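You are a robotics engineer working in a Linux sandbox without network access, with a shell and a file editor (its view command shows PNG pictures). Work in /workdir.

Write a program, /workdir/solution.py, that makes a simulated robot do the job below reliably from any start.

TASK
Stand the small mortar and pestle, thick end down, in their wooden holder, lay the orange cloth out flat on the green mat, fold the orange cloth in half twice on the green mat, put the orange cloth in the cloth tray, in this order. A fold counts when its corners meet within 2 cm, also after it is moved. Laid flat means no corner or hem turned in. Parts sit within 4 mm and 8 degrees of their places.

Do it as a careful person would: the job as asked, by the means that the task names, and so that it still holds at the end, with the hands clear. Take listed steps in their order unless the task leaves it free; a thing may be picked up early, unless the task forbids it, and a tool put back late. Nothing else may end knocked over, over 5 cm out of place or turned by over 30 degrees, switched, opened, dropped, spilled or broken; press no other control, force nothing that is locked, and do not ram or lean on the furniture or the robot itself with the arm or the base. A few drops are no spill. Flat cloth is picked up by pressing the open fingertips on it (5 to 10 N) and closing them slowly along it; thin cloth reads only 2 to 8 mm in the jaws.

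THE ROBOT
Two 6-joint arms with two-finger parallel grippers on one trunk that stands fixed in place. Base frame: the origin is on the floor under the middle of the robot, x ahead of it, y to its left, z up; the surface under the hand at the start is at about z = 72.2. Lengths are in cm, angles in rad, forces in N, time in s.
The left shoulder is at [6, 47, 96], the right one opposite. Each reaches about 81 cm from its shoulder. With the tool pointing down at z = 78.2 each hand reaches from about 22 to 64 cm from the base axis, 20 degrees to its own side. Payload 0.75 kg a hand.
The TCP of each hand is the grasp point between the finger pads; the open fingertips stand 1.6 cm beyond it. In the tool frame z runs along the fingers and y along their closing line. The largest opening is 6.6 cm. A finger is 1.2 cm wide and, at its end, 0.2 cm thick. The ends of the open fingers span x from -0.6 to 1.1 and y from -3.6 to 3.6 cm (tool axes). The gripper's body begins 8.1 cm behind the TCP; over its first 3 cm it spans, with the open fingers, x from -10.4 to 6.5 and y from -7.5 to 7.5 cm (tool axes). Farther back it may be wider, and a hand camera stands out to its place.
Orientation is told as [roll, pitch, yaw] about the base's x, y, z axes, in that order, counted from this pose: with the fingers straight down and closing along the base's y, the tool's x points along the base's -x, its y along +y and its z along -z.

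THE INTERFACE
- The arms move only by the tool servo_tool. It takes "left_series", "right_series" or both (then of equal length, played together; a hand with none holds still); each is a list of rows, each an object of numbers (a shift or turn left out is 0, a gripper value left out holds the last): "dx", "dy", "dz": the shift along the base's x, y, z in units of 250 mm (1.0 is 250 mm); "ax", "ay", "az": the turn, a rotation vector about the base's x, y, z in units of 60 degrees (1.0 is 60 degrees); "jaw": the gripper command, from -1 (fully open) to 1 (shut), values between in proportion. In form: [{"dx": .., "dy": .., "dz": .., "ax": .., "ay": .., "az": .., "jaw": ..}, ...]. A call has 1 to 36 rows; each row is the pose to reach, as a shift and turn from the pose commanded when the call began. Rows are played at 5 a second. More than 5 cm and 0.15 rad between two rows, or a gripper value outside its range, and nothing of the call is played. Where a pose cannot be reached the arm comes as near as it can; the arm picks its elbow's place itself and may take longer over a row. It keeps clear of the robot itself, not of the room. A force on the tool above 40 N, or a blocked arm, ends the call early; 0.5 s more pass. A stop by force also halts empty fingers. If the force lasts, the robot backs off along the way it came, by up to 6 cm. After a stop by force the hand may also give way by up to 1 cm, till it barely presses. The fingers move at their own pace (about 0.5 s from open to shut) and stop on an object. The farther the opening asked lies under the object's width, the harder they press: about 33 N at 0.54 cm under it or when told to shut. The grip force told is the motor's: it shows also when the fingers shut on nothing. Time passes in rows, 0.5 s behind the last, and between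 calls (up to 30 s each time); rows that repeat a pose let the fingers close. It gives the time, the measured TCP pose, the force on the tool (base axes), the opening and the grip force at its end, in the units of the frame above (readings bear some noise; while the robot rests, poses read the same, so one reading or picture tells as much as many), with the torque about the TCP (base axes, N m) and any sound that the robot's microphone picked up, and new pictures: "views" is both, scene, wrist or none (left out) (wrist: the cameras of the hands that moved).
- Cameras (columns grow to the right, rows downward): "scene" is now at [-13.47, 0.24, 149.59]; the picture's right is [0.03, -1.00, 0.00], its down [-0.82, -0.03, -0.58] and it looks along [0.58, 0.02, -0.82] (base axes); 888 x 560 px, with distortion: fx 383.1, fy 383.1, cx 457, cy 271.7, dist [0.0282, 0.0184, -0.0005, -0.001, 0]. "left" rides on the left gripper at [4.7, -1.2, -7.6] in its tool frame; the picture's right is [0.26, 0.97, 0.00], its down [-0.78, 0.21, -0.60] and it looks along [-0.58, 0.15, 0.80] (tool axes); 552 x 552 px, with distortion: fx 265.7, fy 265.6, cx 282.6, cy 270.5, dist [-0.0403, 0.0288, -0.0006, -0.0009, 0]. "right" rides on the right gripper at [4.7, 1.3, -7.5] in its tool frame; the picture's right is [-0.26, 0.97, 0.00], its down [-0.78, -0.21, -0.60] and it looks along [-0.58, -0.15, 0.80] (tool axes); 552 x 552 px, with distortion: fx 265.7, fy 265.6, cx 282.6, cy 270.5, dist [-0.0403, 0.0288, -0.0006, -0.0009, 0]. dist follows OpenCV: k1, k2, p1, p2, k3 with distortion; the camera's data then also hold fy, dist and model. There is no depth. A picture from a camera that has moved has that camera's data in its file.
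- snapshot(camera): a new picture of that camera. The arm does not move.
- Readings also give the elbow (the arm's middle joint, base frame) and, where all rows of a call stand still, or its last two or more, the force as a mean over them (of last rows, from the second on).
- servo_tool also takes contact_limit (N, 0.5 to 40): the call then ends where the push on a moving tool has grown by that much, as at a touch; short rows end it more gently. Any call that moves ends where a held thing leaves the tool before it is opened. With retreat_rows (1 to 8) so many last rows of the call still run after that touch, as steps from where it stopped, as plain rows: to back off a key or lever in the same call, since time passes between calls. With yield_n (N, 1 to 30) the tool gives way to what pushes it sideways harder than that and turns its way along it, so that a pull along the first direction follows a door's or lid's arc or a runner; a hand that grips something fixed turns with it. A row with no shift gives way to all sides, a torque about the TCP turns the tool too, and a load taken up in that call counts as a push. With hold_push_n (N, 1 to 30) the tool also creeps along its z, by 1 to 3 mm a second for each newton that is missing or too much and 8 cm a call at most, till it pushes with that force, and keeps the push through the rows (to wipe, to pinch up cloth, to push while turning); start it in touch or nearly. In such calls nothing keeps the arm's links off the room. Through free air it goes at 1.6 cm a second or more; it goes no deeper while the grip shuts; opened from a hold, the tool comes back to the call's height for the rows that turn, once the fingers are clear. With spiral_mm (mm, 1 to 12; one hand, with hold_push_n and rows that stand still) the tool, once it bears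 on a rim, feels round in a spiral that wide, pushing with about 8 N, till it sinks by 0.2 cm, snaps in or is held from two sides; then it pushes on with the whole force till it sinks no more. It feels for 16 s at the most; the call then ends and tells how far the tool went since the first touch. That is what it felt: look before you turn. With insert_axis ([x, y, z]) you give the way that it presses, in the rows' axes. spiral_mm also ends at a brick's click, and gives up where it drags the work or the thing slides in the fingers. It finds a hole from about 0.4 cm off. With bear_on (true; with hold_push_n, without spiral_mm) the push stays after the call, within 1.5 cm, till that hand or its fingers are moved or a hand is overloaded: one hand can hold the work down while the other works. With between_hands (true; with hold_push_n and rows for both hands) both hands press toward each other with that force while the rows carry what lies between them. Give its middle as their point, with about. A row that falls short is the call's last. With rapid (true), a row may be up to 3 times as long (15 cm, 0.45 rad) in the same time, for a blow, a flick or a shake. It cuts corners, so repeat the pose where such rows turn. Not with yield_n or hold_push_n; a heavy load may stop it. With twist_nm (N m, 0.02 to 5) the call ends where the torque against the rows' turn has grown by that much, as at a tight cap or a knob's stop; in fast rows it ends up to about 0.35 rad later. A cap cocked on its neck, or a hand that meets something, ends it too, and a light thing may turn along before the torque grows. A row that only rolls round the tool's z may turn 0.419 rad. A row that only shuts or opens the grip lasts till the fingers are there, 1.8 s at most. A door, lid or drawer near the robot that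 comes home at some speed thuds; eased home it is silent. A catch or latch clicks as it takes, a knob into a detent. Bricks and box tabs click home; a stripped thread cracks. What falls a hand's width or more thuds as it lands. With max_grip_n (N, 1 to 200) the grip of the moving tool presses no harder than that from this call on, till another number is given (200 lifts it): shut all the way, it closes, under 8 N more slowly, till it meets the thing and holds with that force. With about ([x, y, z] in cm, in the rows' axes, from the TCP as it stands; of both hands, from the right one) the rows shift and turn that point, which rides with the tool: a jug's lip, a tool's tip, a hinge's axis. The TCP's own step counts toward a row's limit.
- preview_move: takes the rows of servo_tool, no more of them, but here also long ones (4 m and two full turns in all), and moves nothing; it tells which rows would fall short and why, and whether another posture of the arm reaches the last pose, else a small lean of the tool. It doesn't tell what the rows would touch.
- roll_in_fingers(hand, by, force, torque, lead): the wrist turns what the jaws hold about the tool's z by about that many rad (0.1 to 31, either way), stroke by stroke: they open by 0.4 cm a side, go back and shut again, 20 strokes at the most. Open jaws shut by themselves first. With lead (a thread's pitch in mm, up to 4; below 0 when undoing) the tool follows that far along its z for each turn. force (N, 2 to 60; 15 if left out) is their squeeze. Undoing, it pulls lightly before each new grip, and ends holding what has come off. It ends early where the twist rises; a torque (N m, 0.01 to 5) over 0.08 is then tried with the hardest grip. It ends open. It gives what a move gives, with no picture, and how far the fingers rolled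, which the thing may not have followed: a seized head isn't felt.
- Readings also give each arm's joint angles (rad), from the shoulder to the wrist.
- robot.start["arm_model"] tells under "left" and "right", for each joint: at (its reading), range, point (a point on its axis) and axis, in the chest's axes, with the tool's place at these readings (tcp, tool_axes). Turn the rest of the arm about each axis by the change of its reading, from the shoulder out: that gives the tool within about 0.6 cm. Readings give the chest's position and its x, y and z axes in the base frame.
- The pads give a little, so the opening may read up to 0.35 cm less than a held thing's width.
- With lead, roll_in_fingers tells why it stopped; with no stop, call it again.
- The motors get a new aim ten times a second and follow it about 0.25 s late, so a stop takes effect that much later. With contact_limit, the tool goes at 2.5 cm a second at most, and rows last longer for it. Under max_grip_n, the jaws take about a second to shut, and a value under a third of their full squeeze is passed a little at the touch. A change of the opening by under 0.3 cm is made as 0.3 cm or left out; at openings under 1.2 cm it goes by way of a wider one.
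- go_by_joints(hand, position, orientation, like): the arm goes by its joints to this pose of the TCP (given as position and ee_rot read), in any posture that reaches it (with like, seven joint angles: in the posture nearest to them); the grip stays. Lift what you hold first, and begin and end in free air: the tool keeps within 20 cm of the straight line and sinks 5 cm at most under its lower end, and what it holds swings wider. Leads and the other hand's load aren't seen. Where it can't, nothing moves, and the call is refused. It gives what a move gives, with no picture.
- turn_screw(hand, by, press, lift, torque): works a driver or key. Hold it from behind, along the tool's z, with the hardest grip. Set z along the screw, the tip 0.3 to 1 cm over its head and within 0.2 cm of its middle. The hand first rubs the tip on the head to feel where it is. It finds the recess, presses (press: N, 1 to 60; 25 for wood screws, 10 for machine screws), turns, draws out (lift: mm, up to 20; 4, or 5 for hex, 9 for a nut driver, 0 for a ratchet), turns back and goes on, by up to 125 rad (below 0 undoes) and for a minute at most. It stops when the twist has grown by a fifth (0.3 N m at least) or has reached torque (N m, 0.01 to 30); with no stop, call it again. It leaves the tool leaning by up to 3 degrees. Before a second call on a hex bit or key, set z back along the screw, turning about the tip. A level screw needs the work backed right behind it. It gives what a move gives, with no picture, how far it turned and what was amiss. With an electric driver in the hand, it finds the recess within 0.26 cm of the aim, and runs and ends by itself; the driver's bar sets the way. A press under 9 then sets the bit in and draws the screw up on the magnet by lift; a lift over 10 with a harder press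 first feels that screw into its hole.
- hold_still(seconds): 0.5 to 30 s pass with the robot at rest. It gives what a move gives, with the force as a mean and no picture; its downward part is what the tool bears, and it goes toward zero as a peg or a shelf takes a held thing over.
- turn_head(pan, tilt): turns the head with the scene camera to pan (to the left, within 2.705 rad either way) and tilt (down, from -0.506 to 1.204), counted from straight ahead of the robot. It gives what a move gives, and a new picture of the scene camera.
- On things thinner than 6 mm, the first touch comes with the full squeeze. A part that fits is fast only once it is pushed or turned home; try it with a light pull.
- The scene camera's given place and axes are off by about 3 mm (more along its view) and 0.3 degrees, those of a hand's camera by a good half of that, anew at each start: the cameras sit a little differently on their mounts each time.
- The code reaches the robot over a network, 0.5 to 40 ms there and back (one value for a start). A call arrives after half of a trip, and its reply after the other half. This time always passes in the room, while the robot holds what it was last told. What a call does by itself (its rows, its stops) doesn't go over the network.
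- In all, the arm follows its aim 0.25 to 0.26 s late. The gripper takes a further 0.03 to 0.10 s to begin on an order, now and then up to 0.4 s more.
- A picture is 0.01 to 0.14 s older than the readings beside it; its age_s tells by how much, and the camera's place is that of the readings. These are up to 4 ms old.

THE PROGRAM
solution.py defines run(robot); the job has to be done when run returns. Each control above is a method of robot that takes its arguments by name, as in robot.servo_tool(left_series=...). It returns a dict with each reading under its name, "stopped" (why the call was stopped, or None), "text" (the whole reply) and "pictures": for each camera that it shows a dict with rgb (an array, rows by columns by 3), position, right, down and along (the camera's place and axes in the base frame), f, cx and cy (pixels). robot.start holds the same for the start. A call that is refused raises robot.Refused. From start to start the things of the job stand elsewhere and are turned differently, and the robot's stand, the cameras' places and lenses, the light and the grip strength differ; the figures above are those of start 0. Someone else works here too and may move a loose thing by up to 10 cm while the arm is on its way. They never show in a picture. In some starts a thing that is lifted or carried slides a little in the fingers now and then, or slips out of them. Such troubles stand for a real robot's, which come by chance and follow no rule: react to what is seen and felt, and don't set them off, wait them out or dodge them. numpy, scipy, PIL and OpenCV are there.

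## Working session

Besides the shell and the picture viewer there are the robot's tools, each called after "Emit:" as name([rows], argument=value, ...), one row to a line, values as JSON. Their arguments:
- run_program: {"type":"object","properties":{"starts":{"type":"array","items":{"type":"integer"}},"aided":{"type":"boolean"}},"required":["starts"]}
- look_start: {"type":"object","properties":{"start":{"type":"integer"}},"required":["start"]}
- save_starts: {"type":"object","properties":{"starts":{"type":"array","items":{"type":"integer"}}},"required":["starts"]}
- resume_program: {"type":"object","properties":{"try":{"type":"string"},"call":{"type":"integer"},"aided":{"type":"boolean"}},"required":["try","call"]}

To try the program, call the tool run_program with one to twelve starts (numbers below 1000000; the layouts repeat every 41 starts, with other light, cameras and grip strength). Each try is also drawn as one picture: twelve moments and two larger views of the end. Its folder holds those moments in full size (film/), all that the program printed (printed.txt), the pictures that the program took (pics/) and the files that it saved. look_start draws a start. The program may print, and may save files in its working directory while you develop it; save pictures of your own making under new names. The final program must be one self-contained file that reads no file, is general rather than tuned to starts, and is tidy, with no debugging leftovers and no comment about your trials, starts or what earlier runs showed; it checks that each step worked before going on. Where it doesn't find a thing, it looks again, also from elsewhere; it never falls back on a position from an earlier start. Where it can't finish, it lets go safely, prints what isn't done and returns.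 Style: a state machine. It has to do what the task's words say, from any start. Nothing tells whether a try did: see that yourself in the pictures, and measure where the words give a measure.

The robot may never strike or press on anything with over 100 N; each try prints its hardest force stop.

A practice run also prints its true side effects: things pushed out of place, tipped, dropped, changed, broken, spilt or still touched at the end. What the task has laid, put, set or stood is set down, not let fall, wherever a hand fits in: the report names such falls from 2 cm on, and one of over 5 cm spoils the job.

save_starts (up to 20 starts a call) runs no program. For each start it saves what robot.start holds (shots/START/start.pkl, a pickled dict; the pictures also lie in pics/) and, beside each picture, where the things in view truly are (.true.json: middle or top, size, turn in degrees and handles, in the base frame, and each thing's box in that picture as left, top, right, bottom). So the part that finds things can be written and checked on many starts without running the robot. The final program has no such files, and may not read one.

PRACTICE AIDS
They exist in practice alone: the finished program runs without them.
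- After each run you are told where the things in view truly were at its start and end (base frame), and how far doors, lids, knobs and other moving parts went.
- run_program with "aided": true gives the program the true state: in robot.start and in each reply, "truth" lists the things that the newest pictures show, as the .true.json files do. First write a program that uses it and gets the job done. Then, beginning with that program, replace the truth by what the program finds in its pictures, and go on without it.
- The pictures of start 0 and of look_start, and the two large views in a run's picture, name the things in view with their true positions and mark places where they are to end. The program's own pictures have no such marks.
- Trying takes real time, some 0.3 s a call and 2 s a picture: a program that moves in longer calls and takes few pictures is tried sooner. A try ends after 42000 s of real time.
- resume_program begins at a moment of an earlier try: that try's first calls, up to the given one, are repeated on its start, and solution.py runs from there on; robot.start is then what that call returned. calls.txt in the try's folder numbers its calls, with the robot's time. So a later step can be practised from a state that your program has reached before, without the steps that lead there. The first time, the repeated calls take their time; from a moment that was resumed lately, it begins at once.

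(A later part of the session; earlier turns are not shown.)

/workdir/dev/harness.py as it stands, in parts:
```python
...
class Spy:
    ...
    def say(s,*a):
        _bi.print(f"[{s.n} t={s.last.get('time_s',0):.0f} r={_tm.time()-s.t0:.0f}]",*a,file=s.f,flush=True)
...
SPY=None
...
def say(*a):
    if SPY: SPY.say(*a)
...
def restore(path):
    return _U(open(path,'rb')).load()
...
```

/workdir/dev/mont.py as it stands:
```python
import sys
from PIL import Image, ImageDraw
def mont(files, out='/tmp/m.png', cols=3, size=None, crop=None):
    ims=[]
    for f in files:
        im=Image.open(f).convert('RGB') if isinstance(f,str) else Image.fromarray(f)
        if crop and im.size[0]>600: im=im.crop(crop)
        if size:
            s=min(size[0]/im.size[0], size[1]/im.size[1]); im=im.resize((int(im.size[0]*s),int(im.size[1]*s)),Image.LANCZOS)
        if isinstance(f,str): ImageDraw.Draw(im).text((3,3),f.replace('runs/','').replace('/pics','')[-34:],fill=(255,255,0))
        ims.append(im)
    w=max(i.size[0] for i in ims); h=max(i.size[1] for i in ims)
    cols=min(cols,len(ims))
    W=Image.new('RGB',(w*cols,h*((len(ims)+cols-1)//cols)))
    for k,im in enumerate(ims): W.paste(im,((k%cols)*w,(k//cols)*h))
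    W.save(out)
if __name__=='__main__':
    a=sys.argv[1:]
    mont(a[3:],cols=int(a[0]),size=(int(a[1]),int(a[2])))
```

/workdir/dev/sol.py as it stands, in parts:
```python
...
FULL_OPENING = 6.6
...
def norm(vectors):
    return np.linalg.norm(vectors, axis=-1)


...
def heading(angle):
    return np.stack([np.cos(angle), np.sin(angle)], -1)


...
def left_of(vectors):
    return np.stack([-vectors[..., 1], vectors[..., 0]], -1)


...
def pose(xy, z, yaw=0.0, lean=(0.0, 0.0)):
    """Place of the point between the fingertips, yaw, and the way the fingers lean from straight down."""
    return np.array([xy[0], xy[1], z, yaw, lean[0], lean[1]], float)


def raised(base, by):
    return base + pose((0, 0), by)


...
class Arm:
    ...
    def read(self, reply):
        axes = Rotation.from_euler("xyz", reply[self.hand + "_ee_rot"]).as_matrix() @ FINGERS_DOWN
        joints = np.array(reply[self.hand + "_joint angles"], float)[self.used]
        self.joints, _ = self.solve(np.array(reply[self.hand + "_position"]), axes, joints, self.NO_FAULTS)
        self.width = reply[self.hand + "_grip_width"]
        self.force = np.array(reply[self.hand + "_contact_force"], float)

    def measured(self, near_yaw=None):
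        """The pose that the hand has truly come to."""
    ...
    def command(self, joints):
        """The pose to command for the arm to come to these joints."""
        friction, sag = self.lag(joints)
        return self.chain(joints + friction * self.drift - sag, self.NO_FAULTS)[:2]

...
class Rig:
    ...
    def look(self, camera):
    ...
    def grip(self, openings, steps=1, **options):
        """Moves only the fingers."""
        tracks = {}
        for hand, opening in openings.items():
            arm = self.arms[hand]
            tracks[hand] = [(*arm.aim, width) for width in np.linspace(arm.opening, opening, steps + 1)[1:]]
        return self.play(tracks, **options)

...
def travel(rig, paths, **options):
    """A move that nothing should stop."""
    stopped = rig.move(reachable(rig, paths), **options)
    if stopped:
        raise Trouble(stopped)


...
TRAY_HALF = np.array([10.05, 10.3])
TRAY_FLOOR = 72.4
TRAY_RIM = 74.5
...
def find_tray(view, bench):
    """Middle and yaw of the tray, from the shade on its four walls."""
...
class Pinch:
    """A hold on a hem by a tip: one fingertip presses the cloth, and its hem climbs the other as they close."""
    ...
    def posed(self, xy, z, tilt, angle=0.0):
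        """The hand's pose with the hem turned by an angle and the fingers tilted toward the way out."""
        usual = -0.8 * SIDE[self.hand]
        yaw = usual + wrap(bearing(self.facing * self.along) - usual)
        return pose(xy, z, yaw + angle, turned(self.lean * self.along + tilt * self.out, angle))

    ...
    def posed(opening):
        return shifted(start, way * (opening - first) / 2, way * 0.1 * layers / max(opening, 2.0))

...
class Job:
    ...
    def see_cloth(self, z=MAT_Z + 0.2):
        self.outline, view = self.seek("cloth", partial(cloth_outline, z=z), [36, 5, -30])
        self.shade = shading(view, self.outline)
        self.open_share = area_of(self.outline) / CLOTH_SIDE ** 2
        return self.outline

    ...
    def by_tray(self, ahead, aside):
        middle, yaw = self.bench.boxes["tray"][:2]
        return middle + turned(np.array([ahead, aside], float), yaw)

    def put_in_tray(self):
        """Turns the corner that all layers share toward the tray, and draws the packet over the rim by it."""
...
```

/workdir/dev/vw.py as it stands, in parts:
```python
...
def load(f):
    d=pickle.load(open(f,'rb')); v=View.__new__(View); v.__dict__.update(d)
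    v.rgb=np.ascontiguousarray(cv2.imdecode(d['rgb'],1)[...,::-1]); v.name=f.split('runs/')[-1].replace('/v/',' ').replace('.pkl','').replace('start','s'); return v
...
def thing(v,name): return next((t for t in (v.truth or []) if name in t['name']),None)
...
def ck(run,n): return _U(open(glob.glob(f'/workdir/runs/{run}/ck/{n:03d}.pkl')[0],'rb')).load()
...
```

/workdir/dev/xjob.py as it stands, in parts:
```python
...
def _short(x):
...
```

```bash
cd /workdir; cat > dev/e45.py <<'E'
def trayt(): 
    t=SPY.thing('cloth tray'); return t and (t.get('middle') or t.get('top'),t.get('turn_degrees'))
def main(robot):
    job,name=restore('/workdir/runs/103_start103/ck/372.pkl'); rig=job.rig; bench=job.bench
    for a in rig.arms.values(): a.read(robot.start)
    _c=globals()['carry']
    def slow(rig,paths,speed):
        p=np.vstack([rig.arms['right'].goal,paths['right']])
        for a,b in zip(p,p[1:]):
            n=int(np.ceil(norm((b-a)[:3])/3))
            for q in np.linspace(a,b,n+1)[1:]:
                _c(rig,{'right':[q]},speed); rig.look('scene'); rig.look('left'); say('TRAY',_short(q[:3]),trayt())
    def carry(rig,paths,speed):
        travel(rig,{'left':pose((47,8),84,-1.75,(0,-0.6))}); slow(rig,paths,speed)
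    globals()['carry']=carry
    job.put_in_tray(); job.see_cloth()
E
dev/b dev/e45.py; cd dev; cat > q2.py <<'E'
from vw import *
import re
for d in sorted(glob.glob('/workdir/runs/10[123]*')+glob.glob('/workdir/runs/098*')):
    L=open(d+'/log.txt').read()
    for m in re.finditer(r'\[(\d+) .*checkpoint check_tray',L):
        n=int(m[1]); j,_=ck(os.path.basename(d),n)
        f=[f for k in range(n,n+4) for f in glob.glob(f'{d}/v/{k:03d}_scene.pkl')]
        if not f: continue
        v=load(f[0]); t=thing(v,'cloth tray'); r=find_tray(v,j.bench); b=j.bench.boxes['tray']
        tr=np.array(t.get('top',t.get('middle')))[:2]-np.array(thing(v,'green mat')['top'])[:2]-(3.5,-32.5)
        print(os.path.basename(d),n,'true shift',tr.round(1),'seen',r and ((r[0]-b[0]).round(1),round(r[1]-b[1],2)))
E
python3 q2.py
```

```text
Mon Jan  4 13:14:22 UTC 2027
098_start218 410 true shift [0. 0.] seen (array([0. , 2.5]), np.float64(0.0))
098_start219 536 true shift [0. 0.] seen (array([0.2, 2.8]), np.float64(0.04))
098_start220 405 true shift [0. 0.] seen (array([0. , 2.8]), np.float64(0.0))
098_start223 701 true shift [0. 0.] seen (array([-0.2,  2.2]), np.float64(0.0))
098_start224 394 true shift [0. 0.] seen (array([0. , 2.2]), np.float64(0.0))
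098_start227 388 true shift [0. 0.] seen (array([0. , 2.2]), np.float64(0.04))
101_start229 365 true shift [0. 0.] seen (array([0.2, 2.2]), np.float64(0.04))
101_start229 670 true shift [0. 0.] seen (array([0. , 2.2]), np.float64(0.04))
101_start230 639 true shift [-0.1 -0.1] seen (array([0.5, 2. ]), np.float64(0.08))
101_start230 928 true shift [-0.1 -0.1] seen (array([ 0., -2.]), np.float64(-0.04))
101_start230 1813 true shift [-0.2 -0.2] seen (array([ 0.5, -2. ]), np.float64(-0.08))
101_start231 561 true shift [-0.2 -0.2] seen (array([0. , 2.5]), np.float64(0.04))
101_start231 1043 true shift [-0.2 -0.2] seen (array([0.2, 2.8]), np.float64(0.04))
101_start231 1552 true shift [-0.3 -0.5] seen (array([0.2, 2.8]), np.float64(0.08))
101_start232 657 true shift [0. 0.] seen (array([0. , 2.2]), np.float64(0.04))
101_start232 1339 true shift [0. 0.] seen (array([0. , 2.2]), np.float64(0.04))
101_start233 1595 true shift [ 0.1 -0.4] seen (array([ 0. , -2.2]), np.float64(0.0))
101_start234 368 true shift [0. 0.] seen (array([-0.5,  2.5]), np.float64(0.0))
101_start246 798 true shift [0. 0.] seen (array([ 0.2, -2.5]), np.float64(0.0))
101_start247 925 true shift [0. 0.] seen (array([0., 2.]), np.float64(-0.04))
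101_start248 1759 true shift [0. 0.] seen (array([0.5, 2. ]), np.float64(0.08))
101_start250 780 true shift [0. 0.] seen (array([0., 0.]), np.float64(0.0))
101_start251 742 true shift [0. 0.] seen (array([0. , 2.2]), np.float64(0.0))
101_start251 1294 true shift [0. 0.] seen (array([0.2, 2. ]), np.float64(-0.04))
102_start140 1043 true shift [0. 0.] seen (array([0. , 2.2]), np.float64(0.04))
102_start141 1131 true shift [0. 0.] seen (array([0., 2.]), np.float64(-0.04))
102_start61 555 true shift [0. 0.] seen (array([0.2, 0. ]), np.float64(0.04))
102_start62 539 true shift [0. 0.] seen (array([0. , 2.2]), np.float64(0.04))
102_start64 587 true shift [ 0.  -0.1] seen (array([0.2, 2.2]), np.float64(0.04))
102_start65 555 true shift [0. 0.] seen (array([0. , 2.5]), np.float64(0.0))
102_start67 1452 true shift [ 2.  -0.8] seen (array([0. , 0.2]), np.float64(-0.08))
102_start69 363 true shift [0. 0.] seen (array([0.2, 2.8]), np.float64(0.04))
102_start70 1536 true shift [0. 0.] seen (array([0. , 2.2]), np.float64(0.0))
103_start102 374 true shift [0. 0.] seen (array([0., 2.]), np.float64(0.08))
103_start103 390 true shift [  6.5 -18.1] seen (array([-8.8,  2.2]), np.float64(0.04))
103_start104 477 true shift [0. 0.] seen (array([0. , 2.5]), np.float64(0.0))
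103_start105 1519 true shift [ 2.8 -1.1] seen (array([ 0.2, -1.2]), np.float64(0.08))
103_start106 585 true shift [0. 0.] seen (array([0., 0.]), np.float64(0.08))
103_start107 402 true shift [-0.1 -0.1] seen (array([0.2, 2. ]), np.float64(-0.04))
103_start108 495 true shift [-0.3 -0.3] seen (array([0. , 1.8]), np.float64(0.0))
103_start109 528 true shift [0. 0.] seen (array([0. , 2.2]), np.float64(0.04))
103_start110 725 true shift [0. 0.] seen (array([0., 3.]), np.float64(0.0))
103_start111 1299 true shift [0. 0.] seen (array([ 0. , -1.2]), np.float64(0.0))
103_start142 475 true shift [ 0.1 -0.2] seen (array([0. , 2.8]), np.float64(0.0))
103_start143 407 true shift [0. 0.] seen (array([-0.2,  0. ]), np.float64(-0.04))
```

Emit:
resume_program(try="103_start103", call=372, aided=true)

```text
start 103: the program ran to its end; ended at 641 s after 56 calls; force stops 0; side effects: none; picture: runs/104_start103/film.png
truly, at the start (base frame, cm): small cream mortar middle [32.0, 36.7, 73.7], turned -96.0 degrees; small cream pestle middle [23.7, 37.1, 75.5], turned -73.0 degrees; orange cloth middle [48.7, 45.0, 74.2], its own corners [[55.9, 42.3, 72.3], [49.0, 36.3, 72.1], [49.4, 40.2, 80.1], [50.8, 58.2, 72.1]], 23% lying open; green mat top [41.5, 8.0, 72.2], turned -90.0 degrees; cloth tray top [45.0, -24.5, 72.4], turned -90.0 degrees; wooden mortar holder middle [28.0, -23.5, 73.7], turned -90.0 degrees; cloth tray middle [45.0, -24.5, 73.2], turned -90.0 degrees
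truly, at the end (base frame, cm): small cream mortar middle [27.9, -19.5, 74.5], turned -98.0 degrees; small cream pestle middle [27.8, -28.5, 76.3], turned -72.0 degrees; orange cloth middle [45.7, -24.6, 72.8], its own corners [[38.8, -16.9, 73.3], [38.0, -16.8, 72.7], [37.9, -16.8, 72.5], [38.9, -17.3, 73.4]], 27% lying open; green mat top [41.5, 8.0, 72.2], turned -90.0 degrees; cloth tray top [45.0, -24.5, 72.4], turned -90.0 degrees; wooden mortar holder middle [27.9, -23.7, 73.7], turned -91.0 degrees; cloth tray middle [45.0, -24.5, 73.2], turned -90.0 degrees
```

```bash
cd /workdir; grep -h "TRAY\|work_fingers\|tip_near" runs/104*/log.txt | cut -c1-200; cd dev; python3 vw.py 4 400 '104_start103:*left*' '103_start103:38[13]*' '103_start103:392*'; grep -n "^38[4-9]\|^390" ../runs/103_start103/trace.txt
```

```text
[9 t=595 r=46]   tip_near   [39.57, -9.79] -> [41.26, -9.65] 
[11 t=598 r=49]   tip_near   [41.26, -9.65] -> [40.33, -9.75] 
[14 t=609 r=94]   work_fingers  [3.7, 3.24, 2.78, 2.31, 1.85, 1.39, 0.92, 0.46, 0.0] 5.0 -> None ([('r', 0.25, None)], [3.0])
[19 t=615 r=124] TRAY [40.43, -9.78, 75.45] ([45.0, -24.5, 72.4], None)
[22 t=616 r=133] TRAY [40.31, -11.64, 76.0] ([45.0, -24.5, 72.4], None)
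[25 t=617 r=143] TRAY [41.15, -13.73, 76.0] ([45.0, -24.5, 72.4], None)
[28 t=618 r=153] TRAY [41.99, -15.82, 76.0] ([45.0, -24.5, 72.4], None)
[31 t=620 r=164] TRAY [42.68, -18.47, 76.0] ([45.0, -24.5, 72.4], None)
[34 t=621 r=175] TRAY [43.37, -21.12, 76.0] ([45.0, -24.5, 72.4], None)
[37 t=623 r=183] TRAY [44.06, -23.76, 76.0] ([45.0, -24.5, 72.4], None)
[40 t=624 r=193] TRAY [44.75, -26.41, 76.0] ([45.0, -24.5, 72.4], None)
[43 t=626 r=204] TRAY [46.29, -27.98, 75.75] ([45.0, -24.5, 72.4], None)
[46 t=627 r=212] TRAY [47.83, -29.54, 75.5] ([45.0, -24.5, 72.4], None)
[49 t=628 r=220] TRAY [49.56, -29.91, 74.55] ([45.0, -24.5, 72.4], None)
[52 t=630 r=231] TRAY [51.3, -30.28, 73.6] ([45.0, -24.5, 72.4], None)
384:384 servo_tool 598.6 | r [40.06, -8.1, 77.16] F[0.0, 0.1, 3.6] w3.72 
385:385 servo_tool 600.1 | r [40.3, -8.03, 74.08] F[-8.9, -9.4, 9.4] w3.72 
386:386 servo_tool 608.2 | r [41.08, -8.19, 74.06] F[-2.2, -3.4, 9.4] w0.86 
387:387 servo_tool 609.7 | r [41.14, -8.2, 76.03] F[-0.4, 0.6, -5.3] w0.32 
388:388 servo_tool 614.2 | r [52.06, -29.66, 75.37] F[-11.5, -3.3, 2.0] w0.29 
389:389 servo_tool 615.5 | r [52.21, -29.87, 75.32] F[-4.4, -1.9, 2.5] w2.04 
390:390 servo_tool 617.3 | r [52.26, -30.11, 79.93] F[-0.1, 0.3, -6.2] w2.04 
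```

View /tmp/m.png

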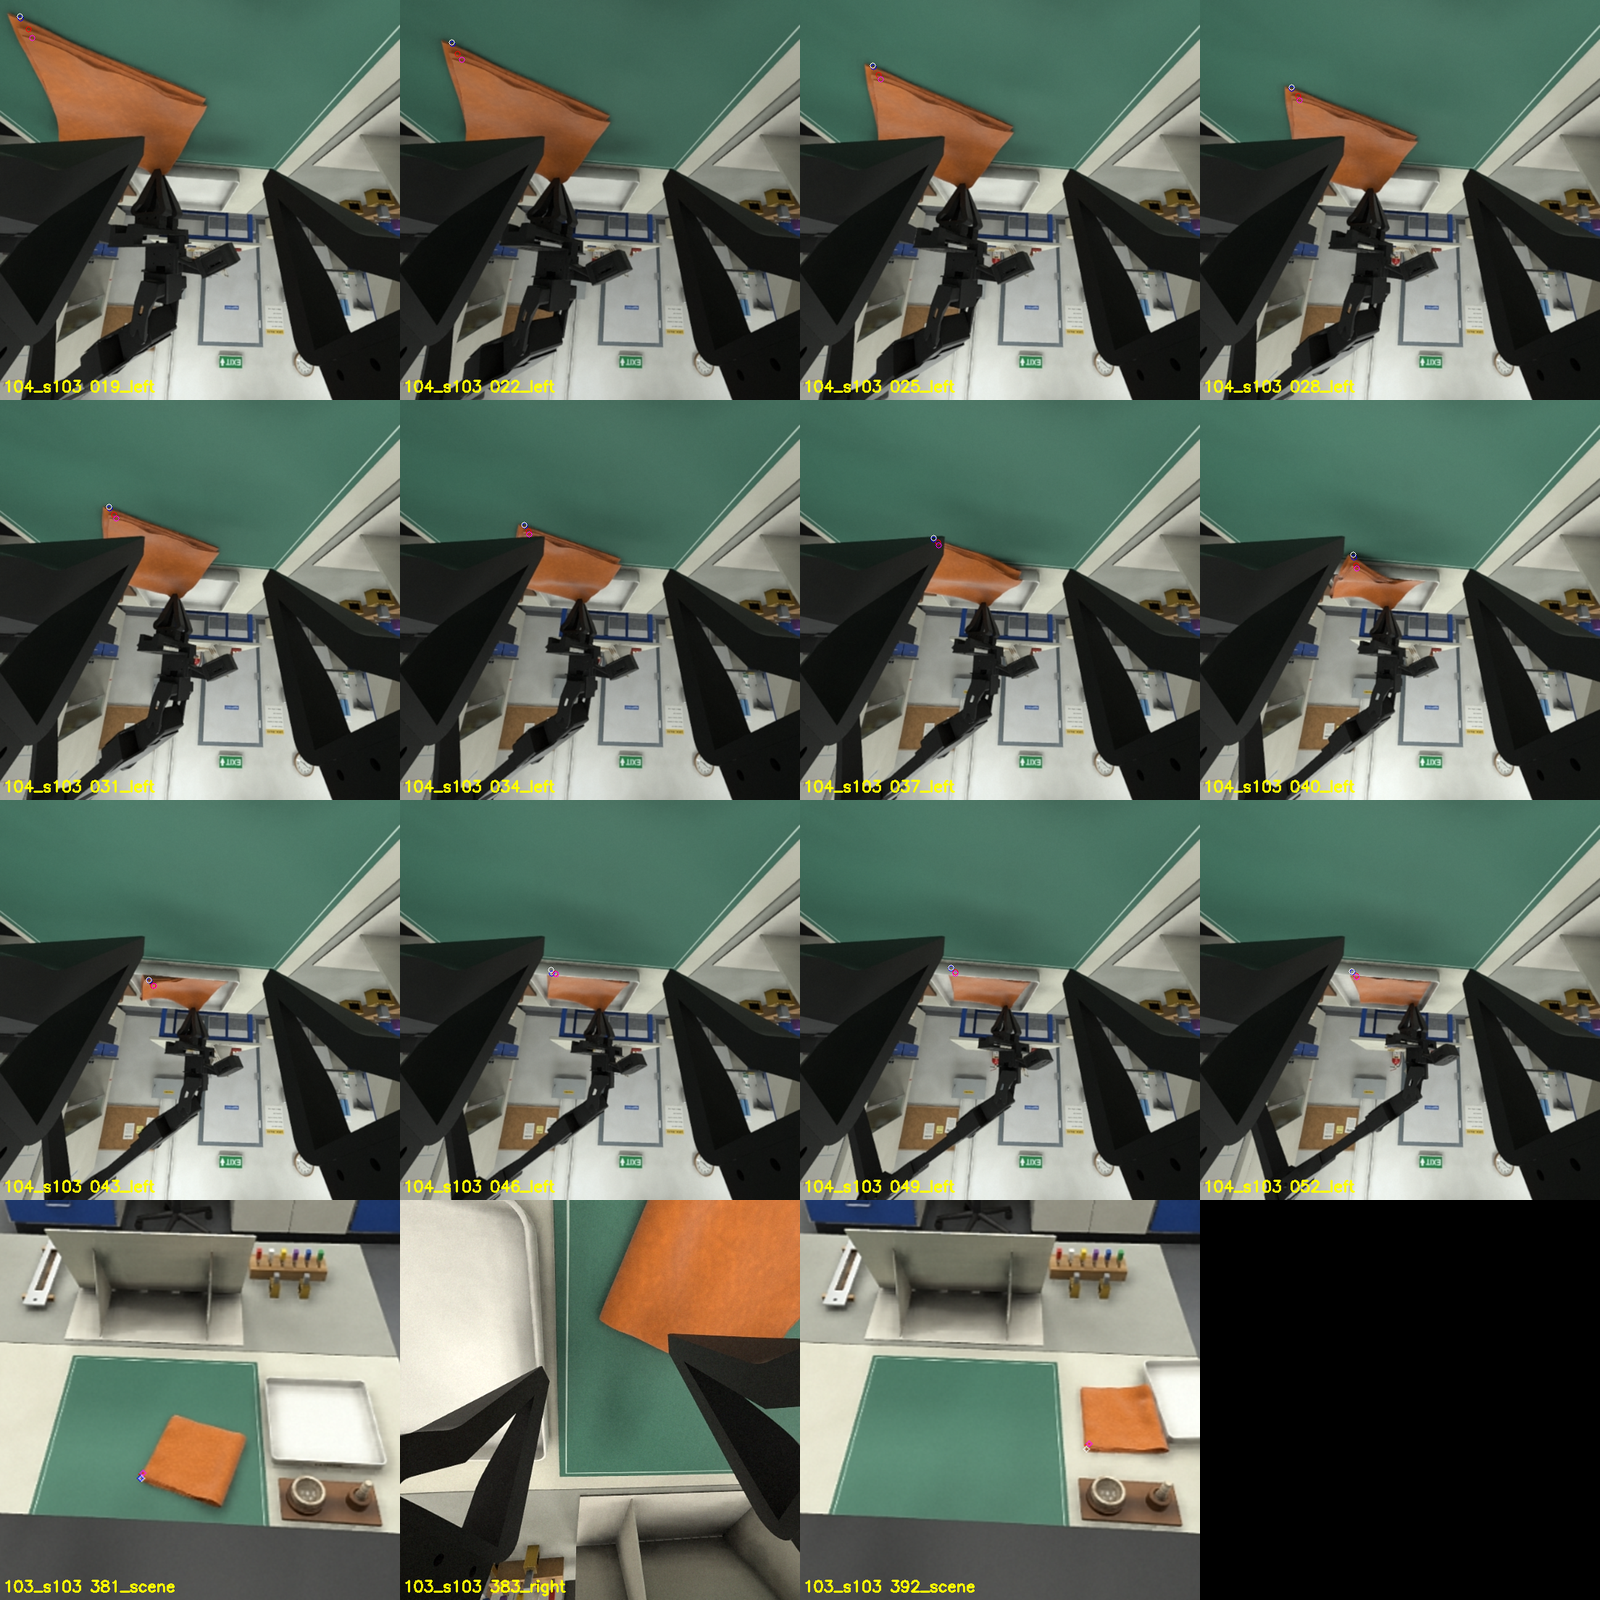

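```bash
cd /workdir; cat > dev/e46.py <<'E'
HEIGHT=1.5
def trayt(): 
    t=SPY.thing('cloth tray'); return t and (t.get('middle') or t.get('top'))
def main(robot):
    job,name=restore('/workdir/runs/103_start103/ck/372.pkl'); rig=job.rig; bench=job.bench; self=job
    for a in rig.arms.values(): a.read(robot.start)
    a=rig.arms['right']; a.goal=a.measured(0.4); a.opening=0.0; a.drift[:]=0; a.aim=a.command(a.joints)
    a=rig.arms['left']; a.goal=a.measured(0.0); a.opening=FULL_OPENING; a.drift[:]=0; a.aim=a.command(a.joints)
    bench.boxes['tray']=(np.array([44.33,-24.39]),-0.04,TRAY_HALF,TRAY_RIM)
    entry, way = self.by_tray(-3.5, TRAY_HALF[1]), heading(bench.boxes["tray"][1] - 1.15)
    pinch = Pinch("right", np.array([40,-9.65]), left_of(way), way, 3, 0.0)
    stations = [(entry - 2.5 * way, TRAY_RIM + HEIGHT, 0.0), (entry + 2 * way, TRAY_RIM + HEIGHT, 0.0),
                    (self.by_tray(0.5, -2), TRAY_RIM + 1.5, 0.1), (self.by_tray(3.7, -5.0), TRAY_RIM + 1, 0.35),
                    (self.by_tray(7.2, -5.6), TRAY_FLOOR + 1.2, 0.45)]
    travel(rig,{'left':pose((52,0),81,-2.2,(0,-0.5))}); rig.look('left'); rig.look('right')
    p=np.vstack([rig.arms['right'].goal,[pinch.posed(xy, z, 0.0, angle) for xy, z, angle in stations]])
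    for k,(a,b) in enumerate(zip(p,p[1:])):
        n=int(np.ceil(norm((b-a)[:3])/3)) if k<3 else 1
        for q in np.linspace(a,b,n+1)[1:]:
            carry(rig,{'right':[q]},8); rig.look('scene'); rig.look('right'); say('TRAY',_short(q[:3]),_short(rig.arms['right'].measured()),trayt())
    rig.grip({"right": 2.0}, steps=2)
    travel(rig, {"right": raised(rig.arms["right"].goal, 5)}, speed=8); job.see_cloth()
E
dev/b dev/e46.py
```

```text
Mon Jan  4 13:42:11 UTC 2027
```

Emit:
resume_program(try="103_start103", call=387, aided=true)

```text
start 103: the program ran to its end; ended at 637 s after 37 calls; force stops 0; side effects: none; picture: runs/105_start103/film.png
truly, at the start (base frame, cm): small cream mortar middle [32.0, 36.7, 73.7], turned -96.0 degrees; small cream pestle middle [23.7, 37.1, 75.5], turned -73.0 degrees; orange cloth middle [48.7, 45.0, 74.2], its own corners [[55.9, 42.3, 72.3], [49.0, 36.3, 72.1], [49.4, 40.2, 80.1], [50.8, 58.2, 72.1]], 23% lying open; green mat top [41.5, 8.0, 72.2], turned -90.0 degrees; cloth tray top [45.0, -24.5, 72.4], turned -90.0 degrees; wooden mortar holder middle [28.0, -23.5, 73.7], turned -90.0 degrees; cloth tray middle [45.0, -24.5, 73.2], turned -90.0 degrees
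truly, at the end (base frame, cm): small cream mortar middle [27.9, -19.5, 74.5], turned -98.0 degrees; small cream pestle middle [27.8, -28.5, 76.3], turned -72.0 degrees; orange cloth middle [46.5, -24.9, 72.8], its own corners [[39.5, -17.2, 73.3], [39.0, -17.0, 72.6], [39.0, -17.1, 72.5], [39.4, -17.4, 73.6]], 26% lying open; green mat top [41.5, 8.0, 72.2], turned -90.0 degrees; cloth tray top [45.2, -25.2, 72.4], turned -90.0 degrees; wooden mortar holder middle [27.9, -23.7, 73.7], turned -91.0 degrees; cloth tray middle [45.2, -25.2, 73.2], turned -90.0 degrees
```

```bash
cd /workdir; grep -h "TRAY\|Trace\|Error" runs/105*/log.txt | cut -c1-200; cd dev; python3 vw.py 5 360 '105_start103:00*' '105_start103:01*'
```

```text
[6 t=615 r=27] TRAY [40.09, -9.9, 75.2] [40.57, -9.58, 75.98, 0.38, -0.05, 0.13] [45.0, -24.5, 72.4]
[9 t=616 r=35] TRAY [40.32, -11.64, 76.0] [40.34, -11.53, 76.67, 0.39, 0.01, 0.0] [45.0, -24.5, 72.4]
[12 t=618 r=42] TRAY [41.15, -13.73, 76.0] [41.18, -13.56, 76.67, 0.38, -0.0, -0.0] [45.0, -24.5, 72.4]
[15 t=619 r=51] TRAY [41.99, -15.82, 76.0] [42.08, -15.55, 76.36, 0.38, 0.01, 0.01] [45.2, -25.2, 72.4]
[18 t=620 r=62] TRAY [42.68, -18.46, 76.0] [42.68, -18.36, 76.44, 0.4, 0.01, 0.01] [45.2, -25.2, 72.4]
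[21 t=622 r=71] TRAY [43.37, -21.11, 76.0] [43.49, -21.18, 76.46, 0.43, 0.01, 0.01] [45.2, -25.2, 72.4]
[24 t=623 r=83] TRAY [44.06, -23.76, 76.0] [44.28, -23.81, 76.37, 0.46, 0.01, 0.01] [45.2, -25.2, 72.4]
[27 t=625 r=92] TRAY [44.75, -26.41, 76.0] [45.01, -26.5, 76.4, 0.49, 0.01, 0.01] [45.2, -25.2, 72.4]
[30 t=626 r=105] TRAY [47.83, -29.53, 75.5] [47.99, -29.62, 75.87, 0.73, 0.01, 0.01] [45.2, -25.2, 72.4]
[33 t=628 r=119] TRAY [51.3, -30.27, 73.6] [51.4, -30.44, 73.69, 0.83, 0.0, 0.0] [45.2, -25.2, 72.4]
```

View /tmp/m.png

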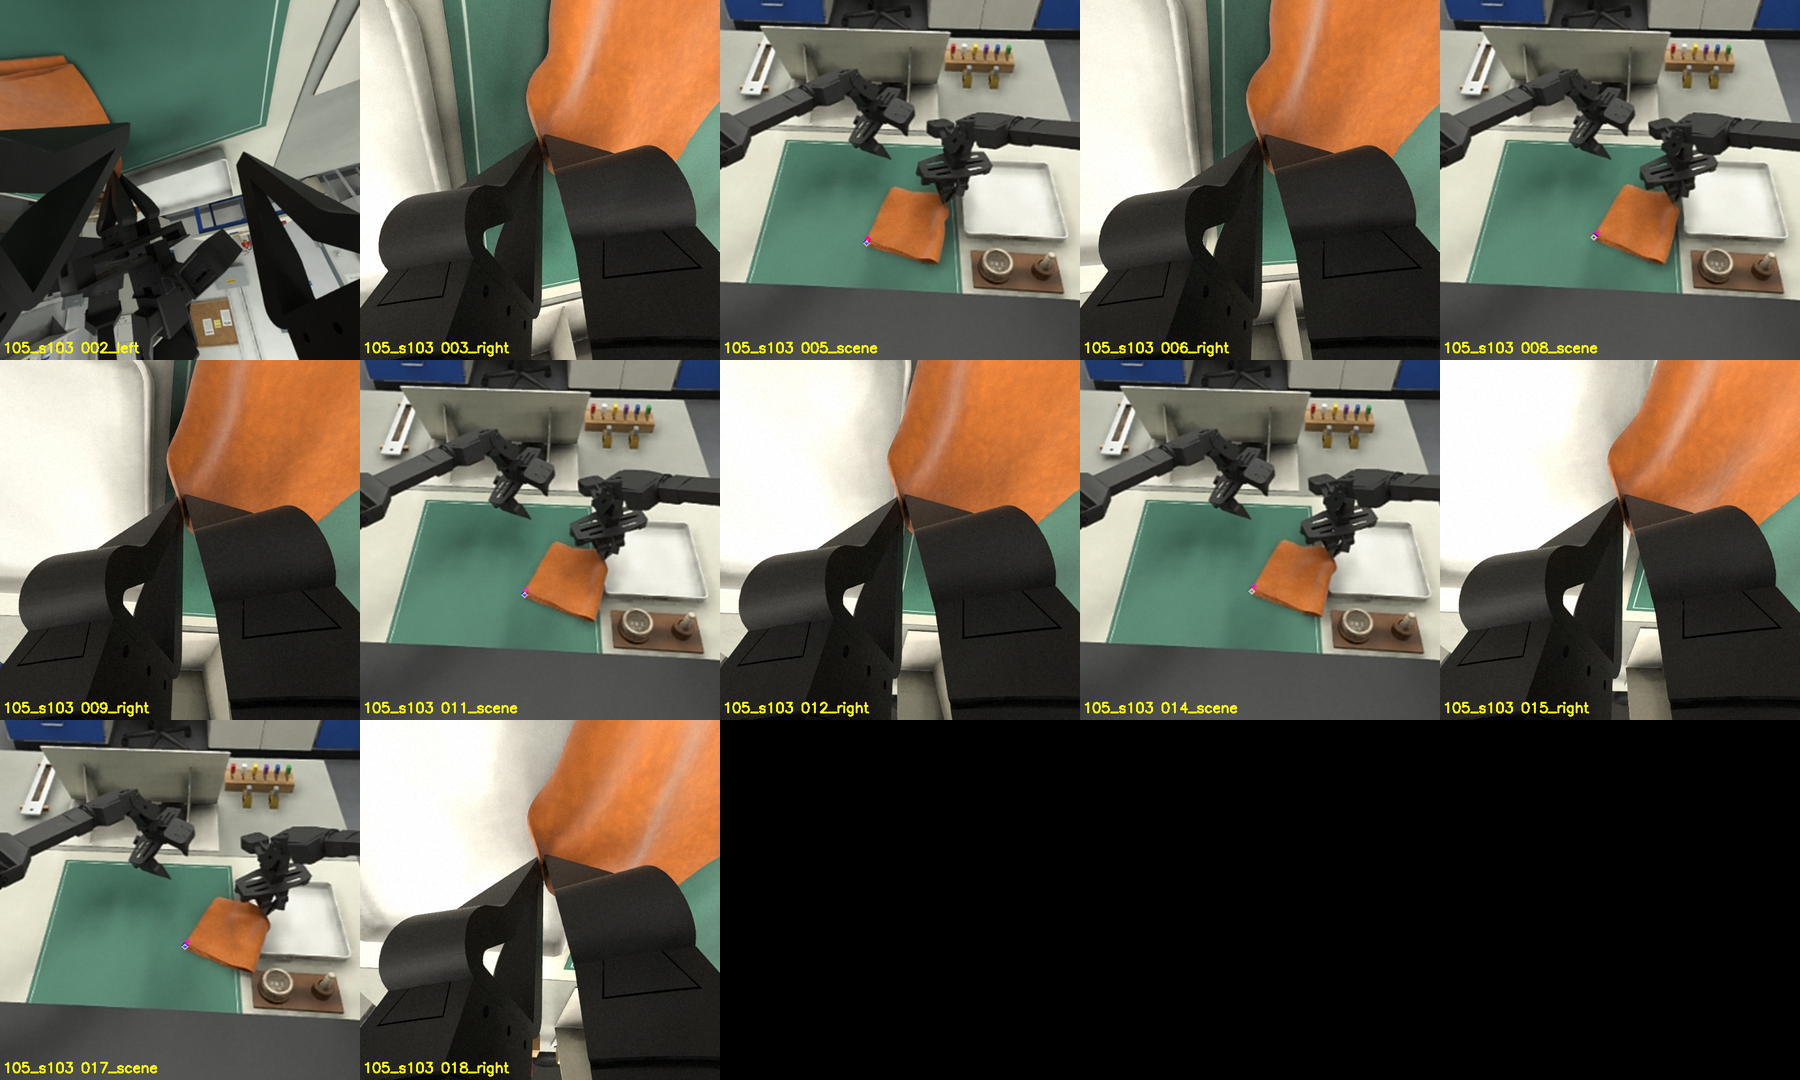

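```bash
cd /workdir; sed -n 40,108p src/40_pieces.py; sed -n 1,27p src/20_mat.py; python3 - <<'E'
s=open('/workdir/dev/e46.py').read()
a=s.index("    travel(rig,{'left'"); b=s.index('    rig.grip({"right": 2.0}')
s=s[:a]+"    carry(rig,{'right':[pinch.posed(xy, z-0.5, 0.0, angle) for xy, z, angle in stations]},8)\n"+s[b:]
open('/workdir/dev/e47.py','w').write(s)
E
dev/b dev/e47.py
```

```text
LYING = list(np.column_stack([CIRCLE[::10], np.zeros(12)]))


def outline_scores(view, grid, outline, feature, weights):
    """How well an outline fits a feature of the picture's brightness, with its middle at each point of a level grid."""
    step = grid[0, 1, 0] - grid[0, 0, 0]
    margin = int(np.abs(outline).max() / step) + 2
    wider = np.pad(grid, ((margin, margin), (margin, margin), (0, 0)), "reflect", reflect_type="odd")
    plan = feature(cv2.GaussianBlur(sample(np.log(sum(channels(view, 0.6))), view.pixels(wider)), (0, 0), 0.8))
    kernel = np.zeros((2 * margin + 1,) * 2 + plan.shape[2:], np.float32)
    columns, rows = np.round(outline / step).astype(int).T + margin
    np.add.at(kernel, (rows, columns), weights / len(outline))
    return cv2.matchTemplate(plan, kernel, cv2.TM_CCORR)


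def slopes(level):
    slope = np.stack(np.gradient(level)[::-1], -1)
    return slope / np.hypot(norm(slope), 0.025)[..., None]


def dark_bands(level):
    return np.tanh(cv2.morphologyEx(level, cv2.MORPH_BLACKHAT, disk(6)) / 0.15)


def circle_scores(view, grid, circle, slope=(0.0, 0.0)):
    radius, height = circle
    sight = grid.mean((0, 1)) + height * UP - view.place
    outline = CIRCLE - np.outer(CIRCLE @ slope, sight[:2] / sight[2] + np.divide(slope, 2))
    return outline_scores(view, grid + height * UP, radius * outline, slopes, CIRCLE)


def best_of(grid, scores):
    best = np.unravel_index(scores.argmax(), scores.shape)
    return scores[best], grid[best][:2]


def find_circle(view, near, reach, circle, slope=(0.0, 0.0)):
    """Score and middle of a circle above a point or near it."""
    grid = grid_round(near, (reach, reach), 0.04, near[2])
    return best_of(grid, circle_scores(view, grid, circle, slope))


def find_holder(view, bench):
    """Middle and yaw of the holder, from its empty socket and from its ring or the mortar in it."""
    grid = grid_round(bench.mat[:2] - (0, 28), (22, 26), 0.125, HOLDER_FLOOR)
    red, green, _ = channels(view, 2.0)
    sockets, rings = (circle_scores(view, grid, circle)
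                      * (sample(red / green, view.pixels(grid + circle[1] * UP)) > 1.12)
                      for circle in (PESTLE.seat_circle, MORTAR.seat_circle))
    rings = np.maximum(rings, circle_scores(view, grid, MORTAR.top_circle) * (MORTAR in bench.seated))
    socket_score, socket = best_of(grid, sockets)
    spaced = np.abs(norm(grid[..., :2] - socket) - MORTAR.seat_offset + PESTLE.seat_offset) < 0.4
    ring_score, ring = best_of(grid, rings * spaced)
    if min(socket_score, ring_score) < 0.35:
        return None
    return socket - PESTLE.seat_offset * unit(ring - socket), bearing(ring - socket)


def find_tray(view, bench):
    """Middle and yaw of the tray, from the shade on its four walls."""
    grid = grid_round(bench.mat[:2] - (0, 30), (15, 15), 0.25, (TRAY_RIM + TRAY_FLOOR) / 2)
    walls = (MAT_NORMALS[:, None] + np.linspace(-0.9, 0.9, 30)[:, None] * left_of(MAT_NORMALS)[:, None]) * TRAY_HALF
    fits = []
    for yaw in np.linspace(-0.56, 0.56, 29):
        sides = [outline_scores(view, grid, turned(0.97 * wall, yaw), dark_bands, 1.0) for wall in walls]
        fits.append((*best_of(grid, np.abs(np.prod(sides, 0)) ** 0.25), yaw))
    score, middle, yaw = max(fits, key=lambda fit: fit[0])
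    return (middle, yaw) if score > 0.3 else None

# ---------------------------------------------------------------- pictures

OUTLINE_STEP = 0.25


def disk(radius):
    return cv2.getStructuringElement(cv2.MORPH_ELLIPSE, (2 * radius + 1, 2 * radius + 1))


def sample(image, pixels, method=cv2.INTER_LINEAR):
    """Values of an image at any array of pixels; zero outside it."""
    flat = np.asarray(pixels, np.float32).reshape(-1, 2)
    padded = np.pad(flat, ((0, -len(flat) % 256), (0, 0))).reshape(-1, 256, 2)
    values = cv2.remap(image, padded, None, method).reshape((-1,) + image.shape[2:])
    return values[:len(flat)].reshape(np.shape(pixels)[:-1] + image.shape[2:])


def grid_round(middle, half, step, z):
    """Level points round a place, in rows of like y."""
    xs, ys = (middle[i] + step * np.arange(-int(half[i] / step), int(half[i] / step) + 1) for i in (0, 1))
    return np.stack(np.meshgrid(xs, ys, [z]), -1)[:, :, 0]


def channels(view, blur=0.8):
    return cv2.split(cv2.GaussianBlur(view.rgb.astype(np.float32), (0, 0), blur) + 4)


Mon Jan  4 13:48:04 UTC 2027
```

Emit:
resume_program(try="103_start103", call=387, aided=true)

```text
start 103: the program ran to its end; ended at 620 s after 5 calls; force stops 0; side effects: none; picture: runs/106_start103/film.png
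truly, at the start (base frame, cm): small cream mortar middle [32.0, 36.7, 73.7], turned -96.0 degrees; small cream pestle middle [23.7, 37.1, 75.5], turned -73.0 degrees; orange cloth middle [48.7, 45.0, 74.2], its own corners [[55.9, 42.3, 72.3], [49.0, 36.3, 72.1], [49.4, 40.2, 80.1], [50.8, 58.2, 72.1]], 23% lying open; green mat top [41.5, 8.0, 72.2], turned -90.0 degrees; cloth tray top [45.0, -24.5, 72.4], turned -90.0 degrees; wooden mortar holder middle [28.0, -23.5, 73.7], turned -90.0 degrees; cloth tray middle [45.0, -24.5, 73.2], turned -90.0 degrees
truly, at the end (base frame, cm): small cream mortar middle [27.9, -19.5, 74.5], turned -98.0 degrees; small cream pestle middle [27.8, -28.5, 76.3], turned -72.0 degrees; orange cloth middle [46.5, -24.4, 72.7], its own corners [[39.3, -16.9, 73.3], [38.8, -16.8, 72.6], [38.8, -16.9, 72.5], [39.3, -17.1, 73.5]], 26% lying open; green mat top [41.5, 8.0, 72.2], turned -90.0 degrees; cloth tray top [45.0, -24.5, 72.4], turned -90.0 degrees; wooden mortar holder middle [27.9, -23.7, 73.7], turned -91.0 degrees; cloth tray middle [45.0, -24.5, 73.2], turned -90.0 degrees
```

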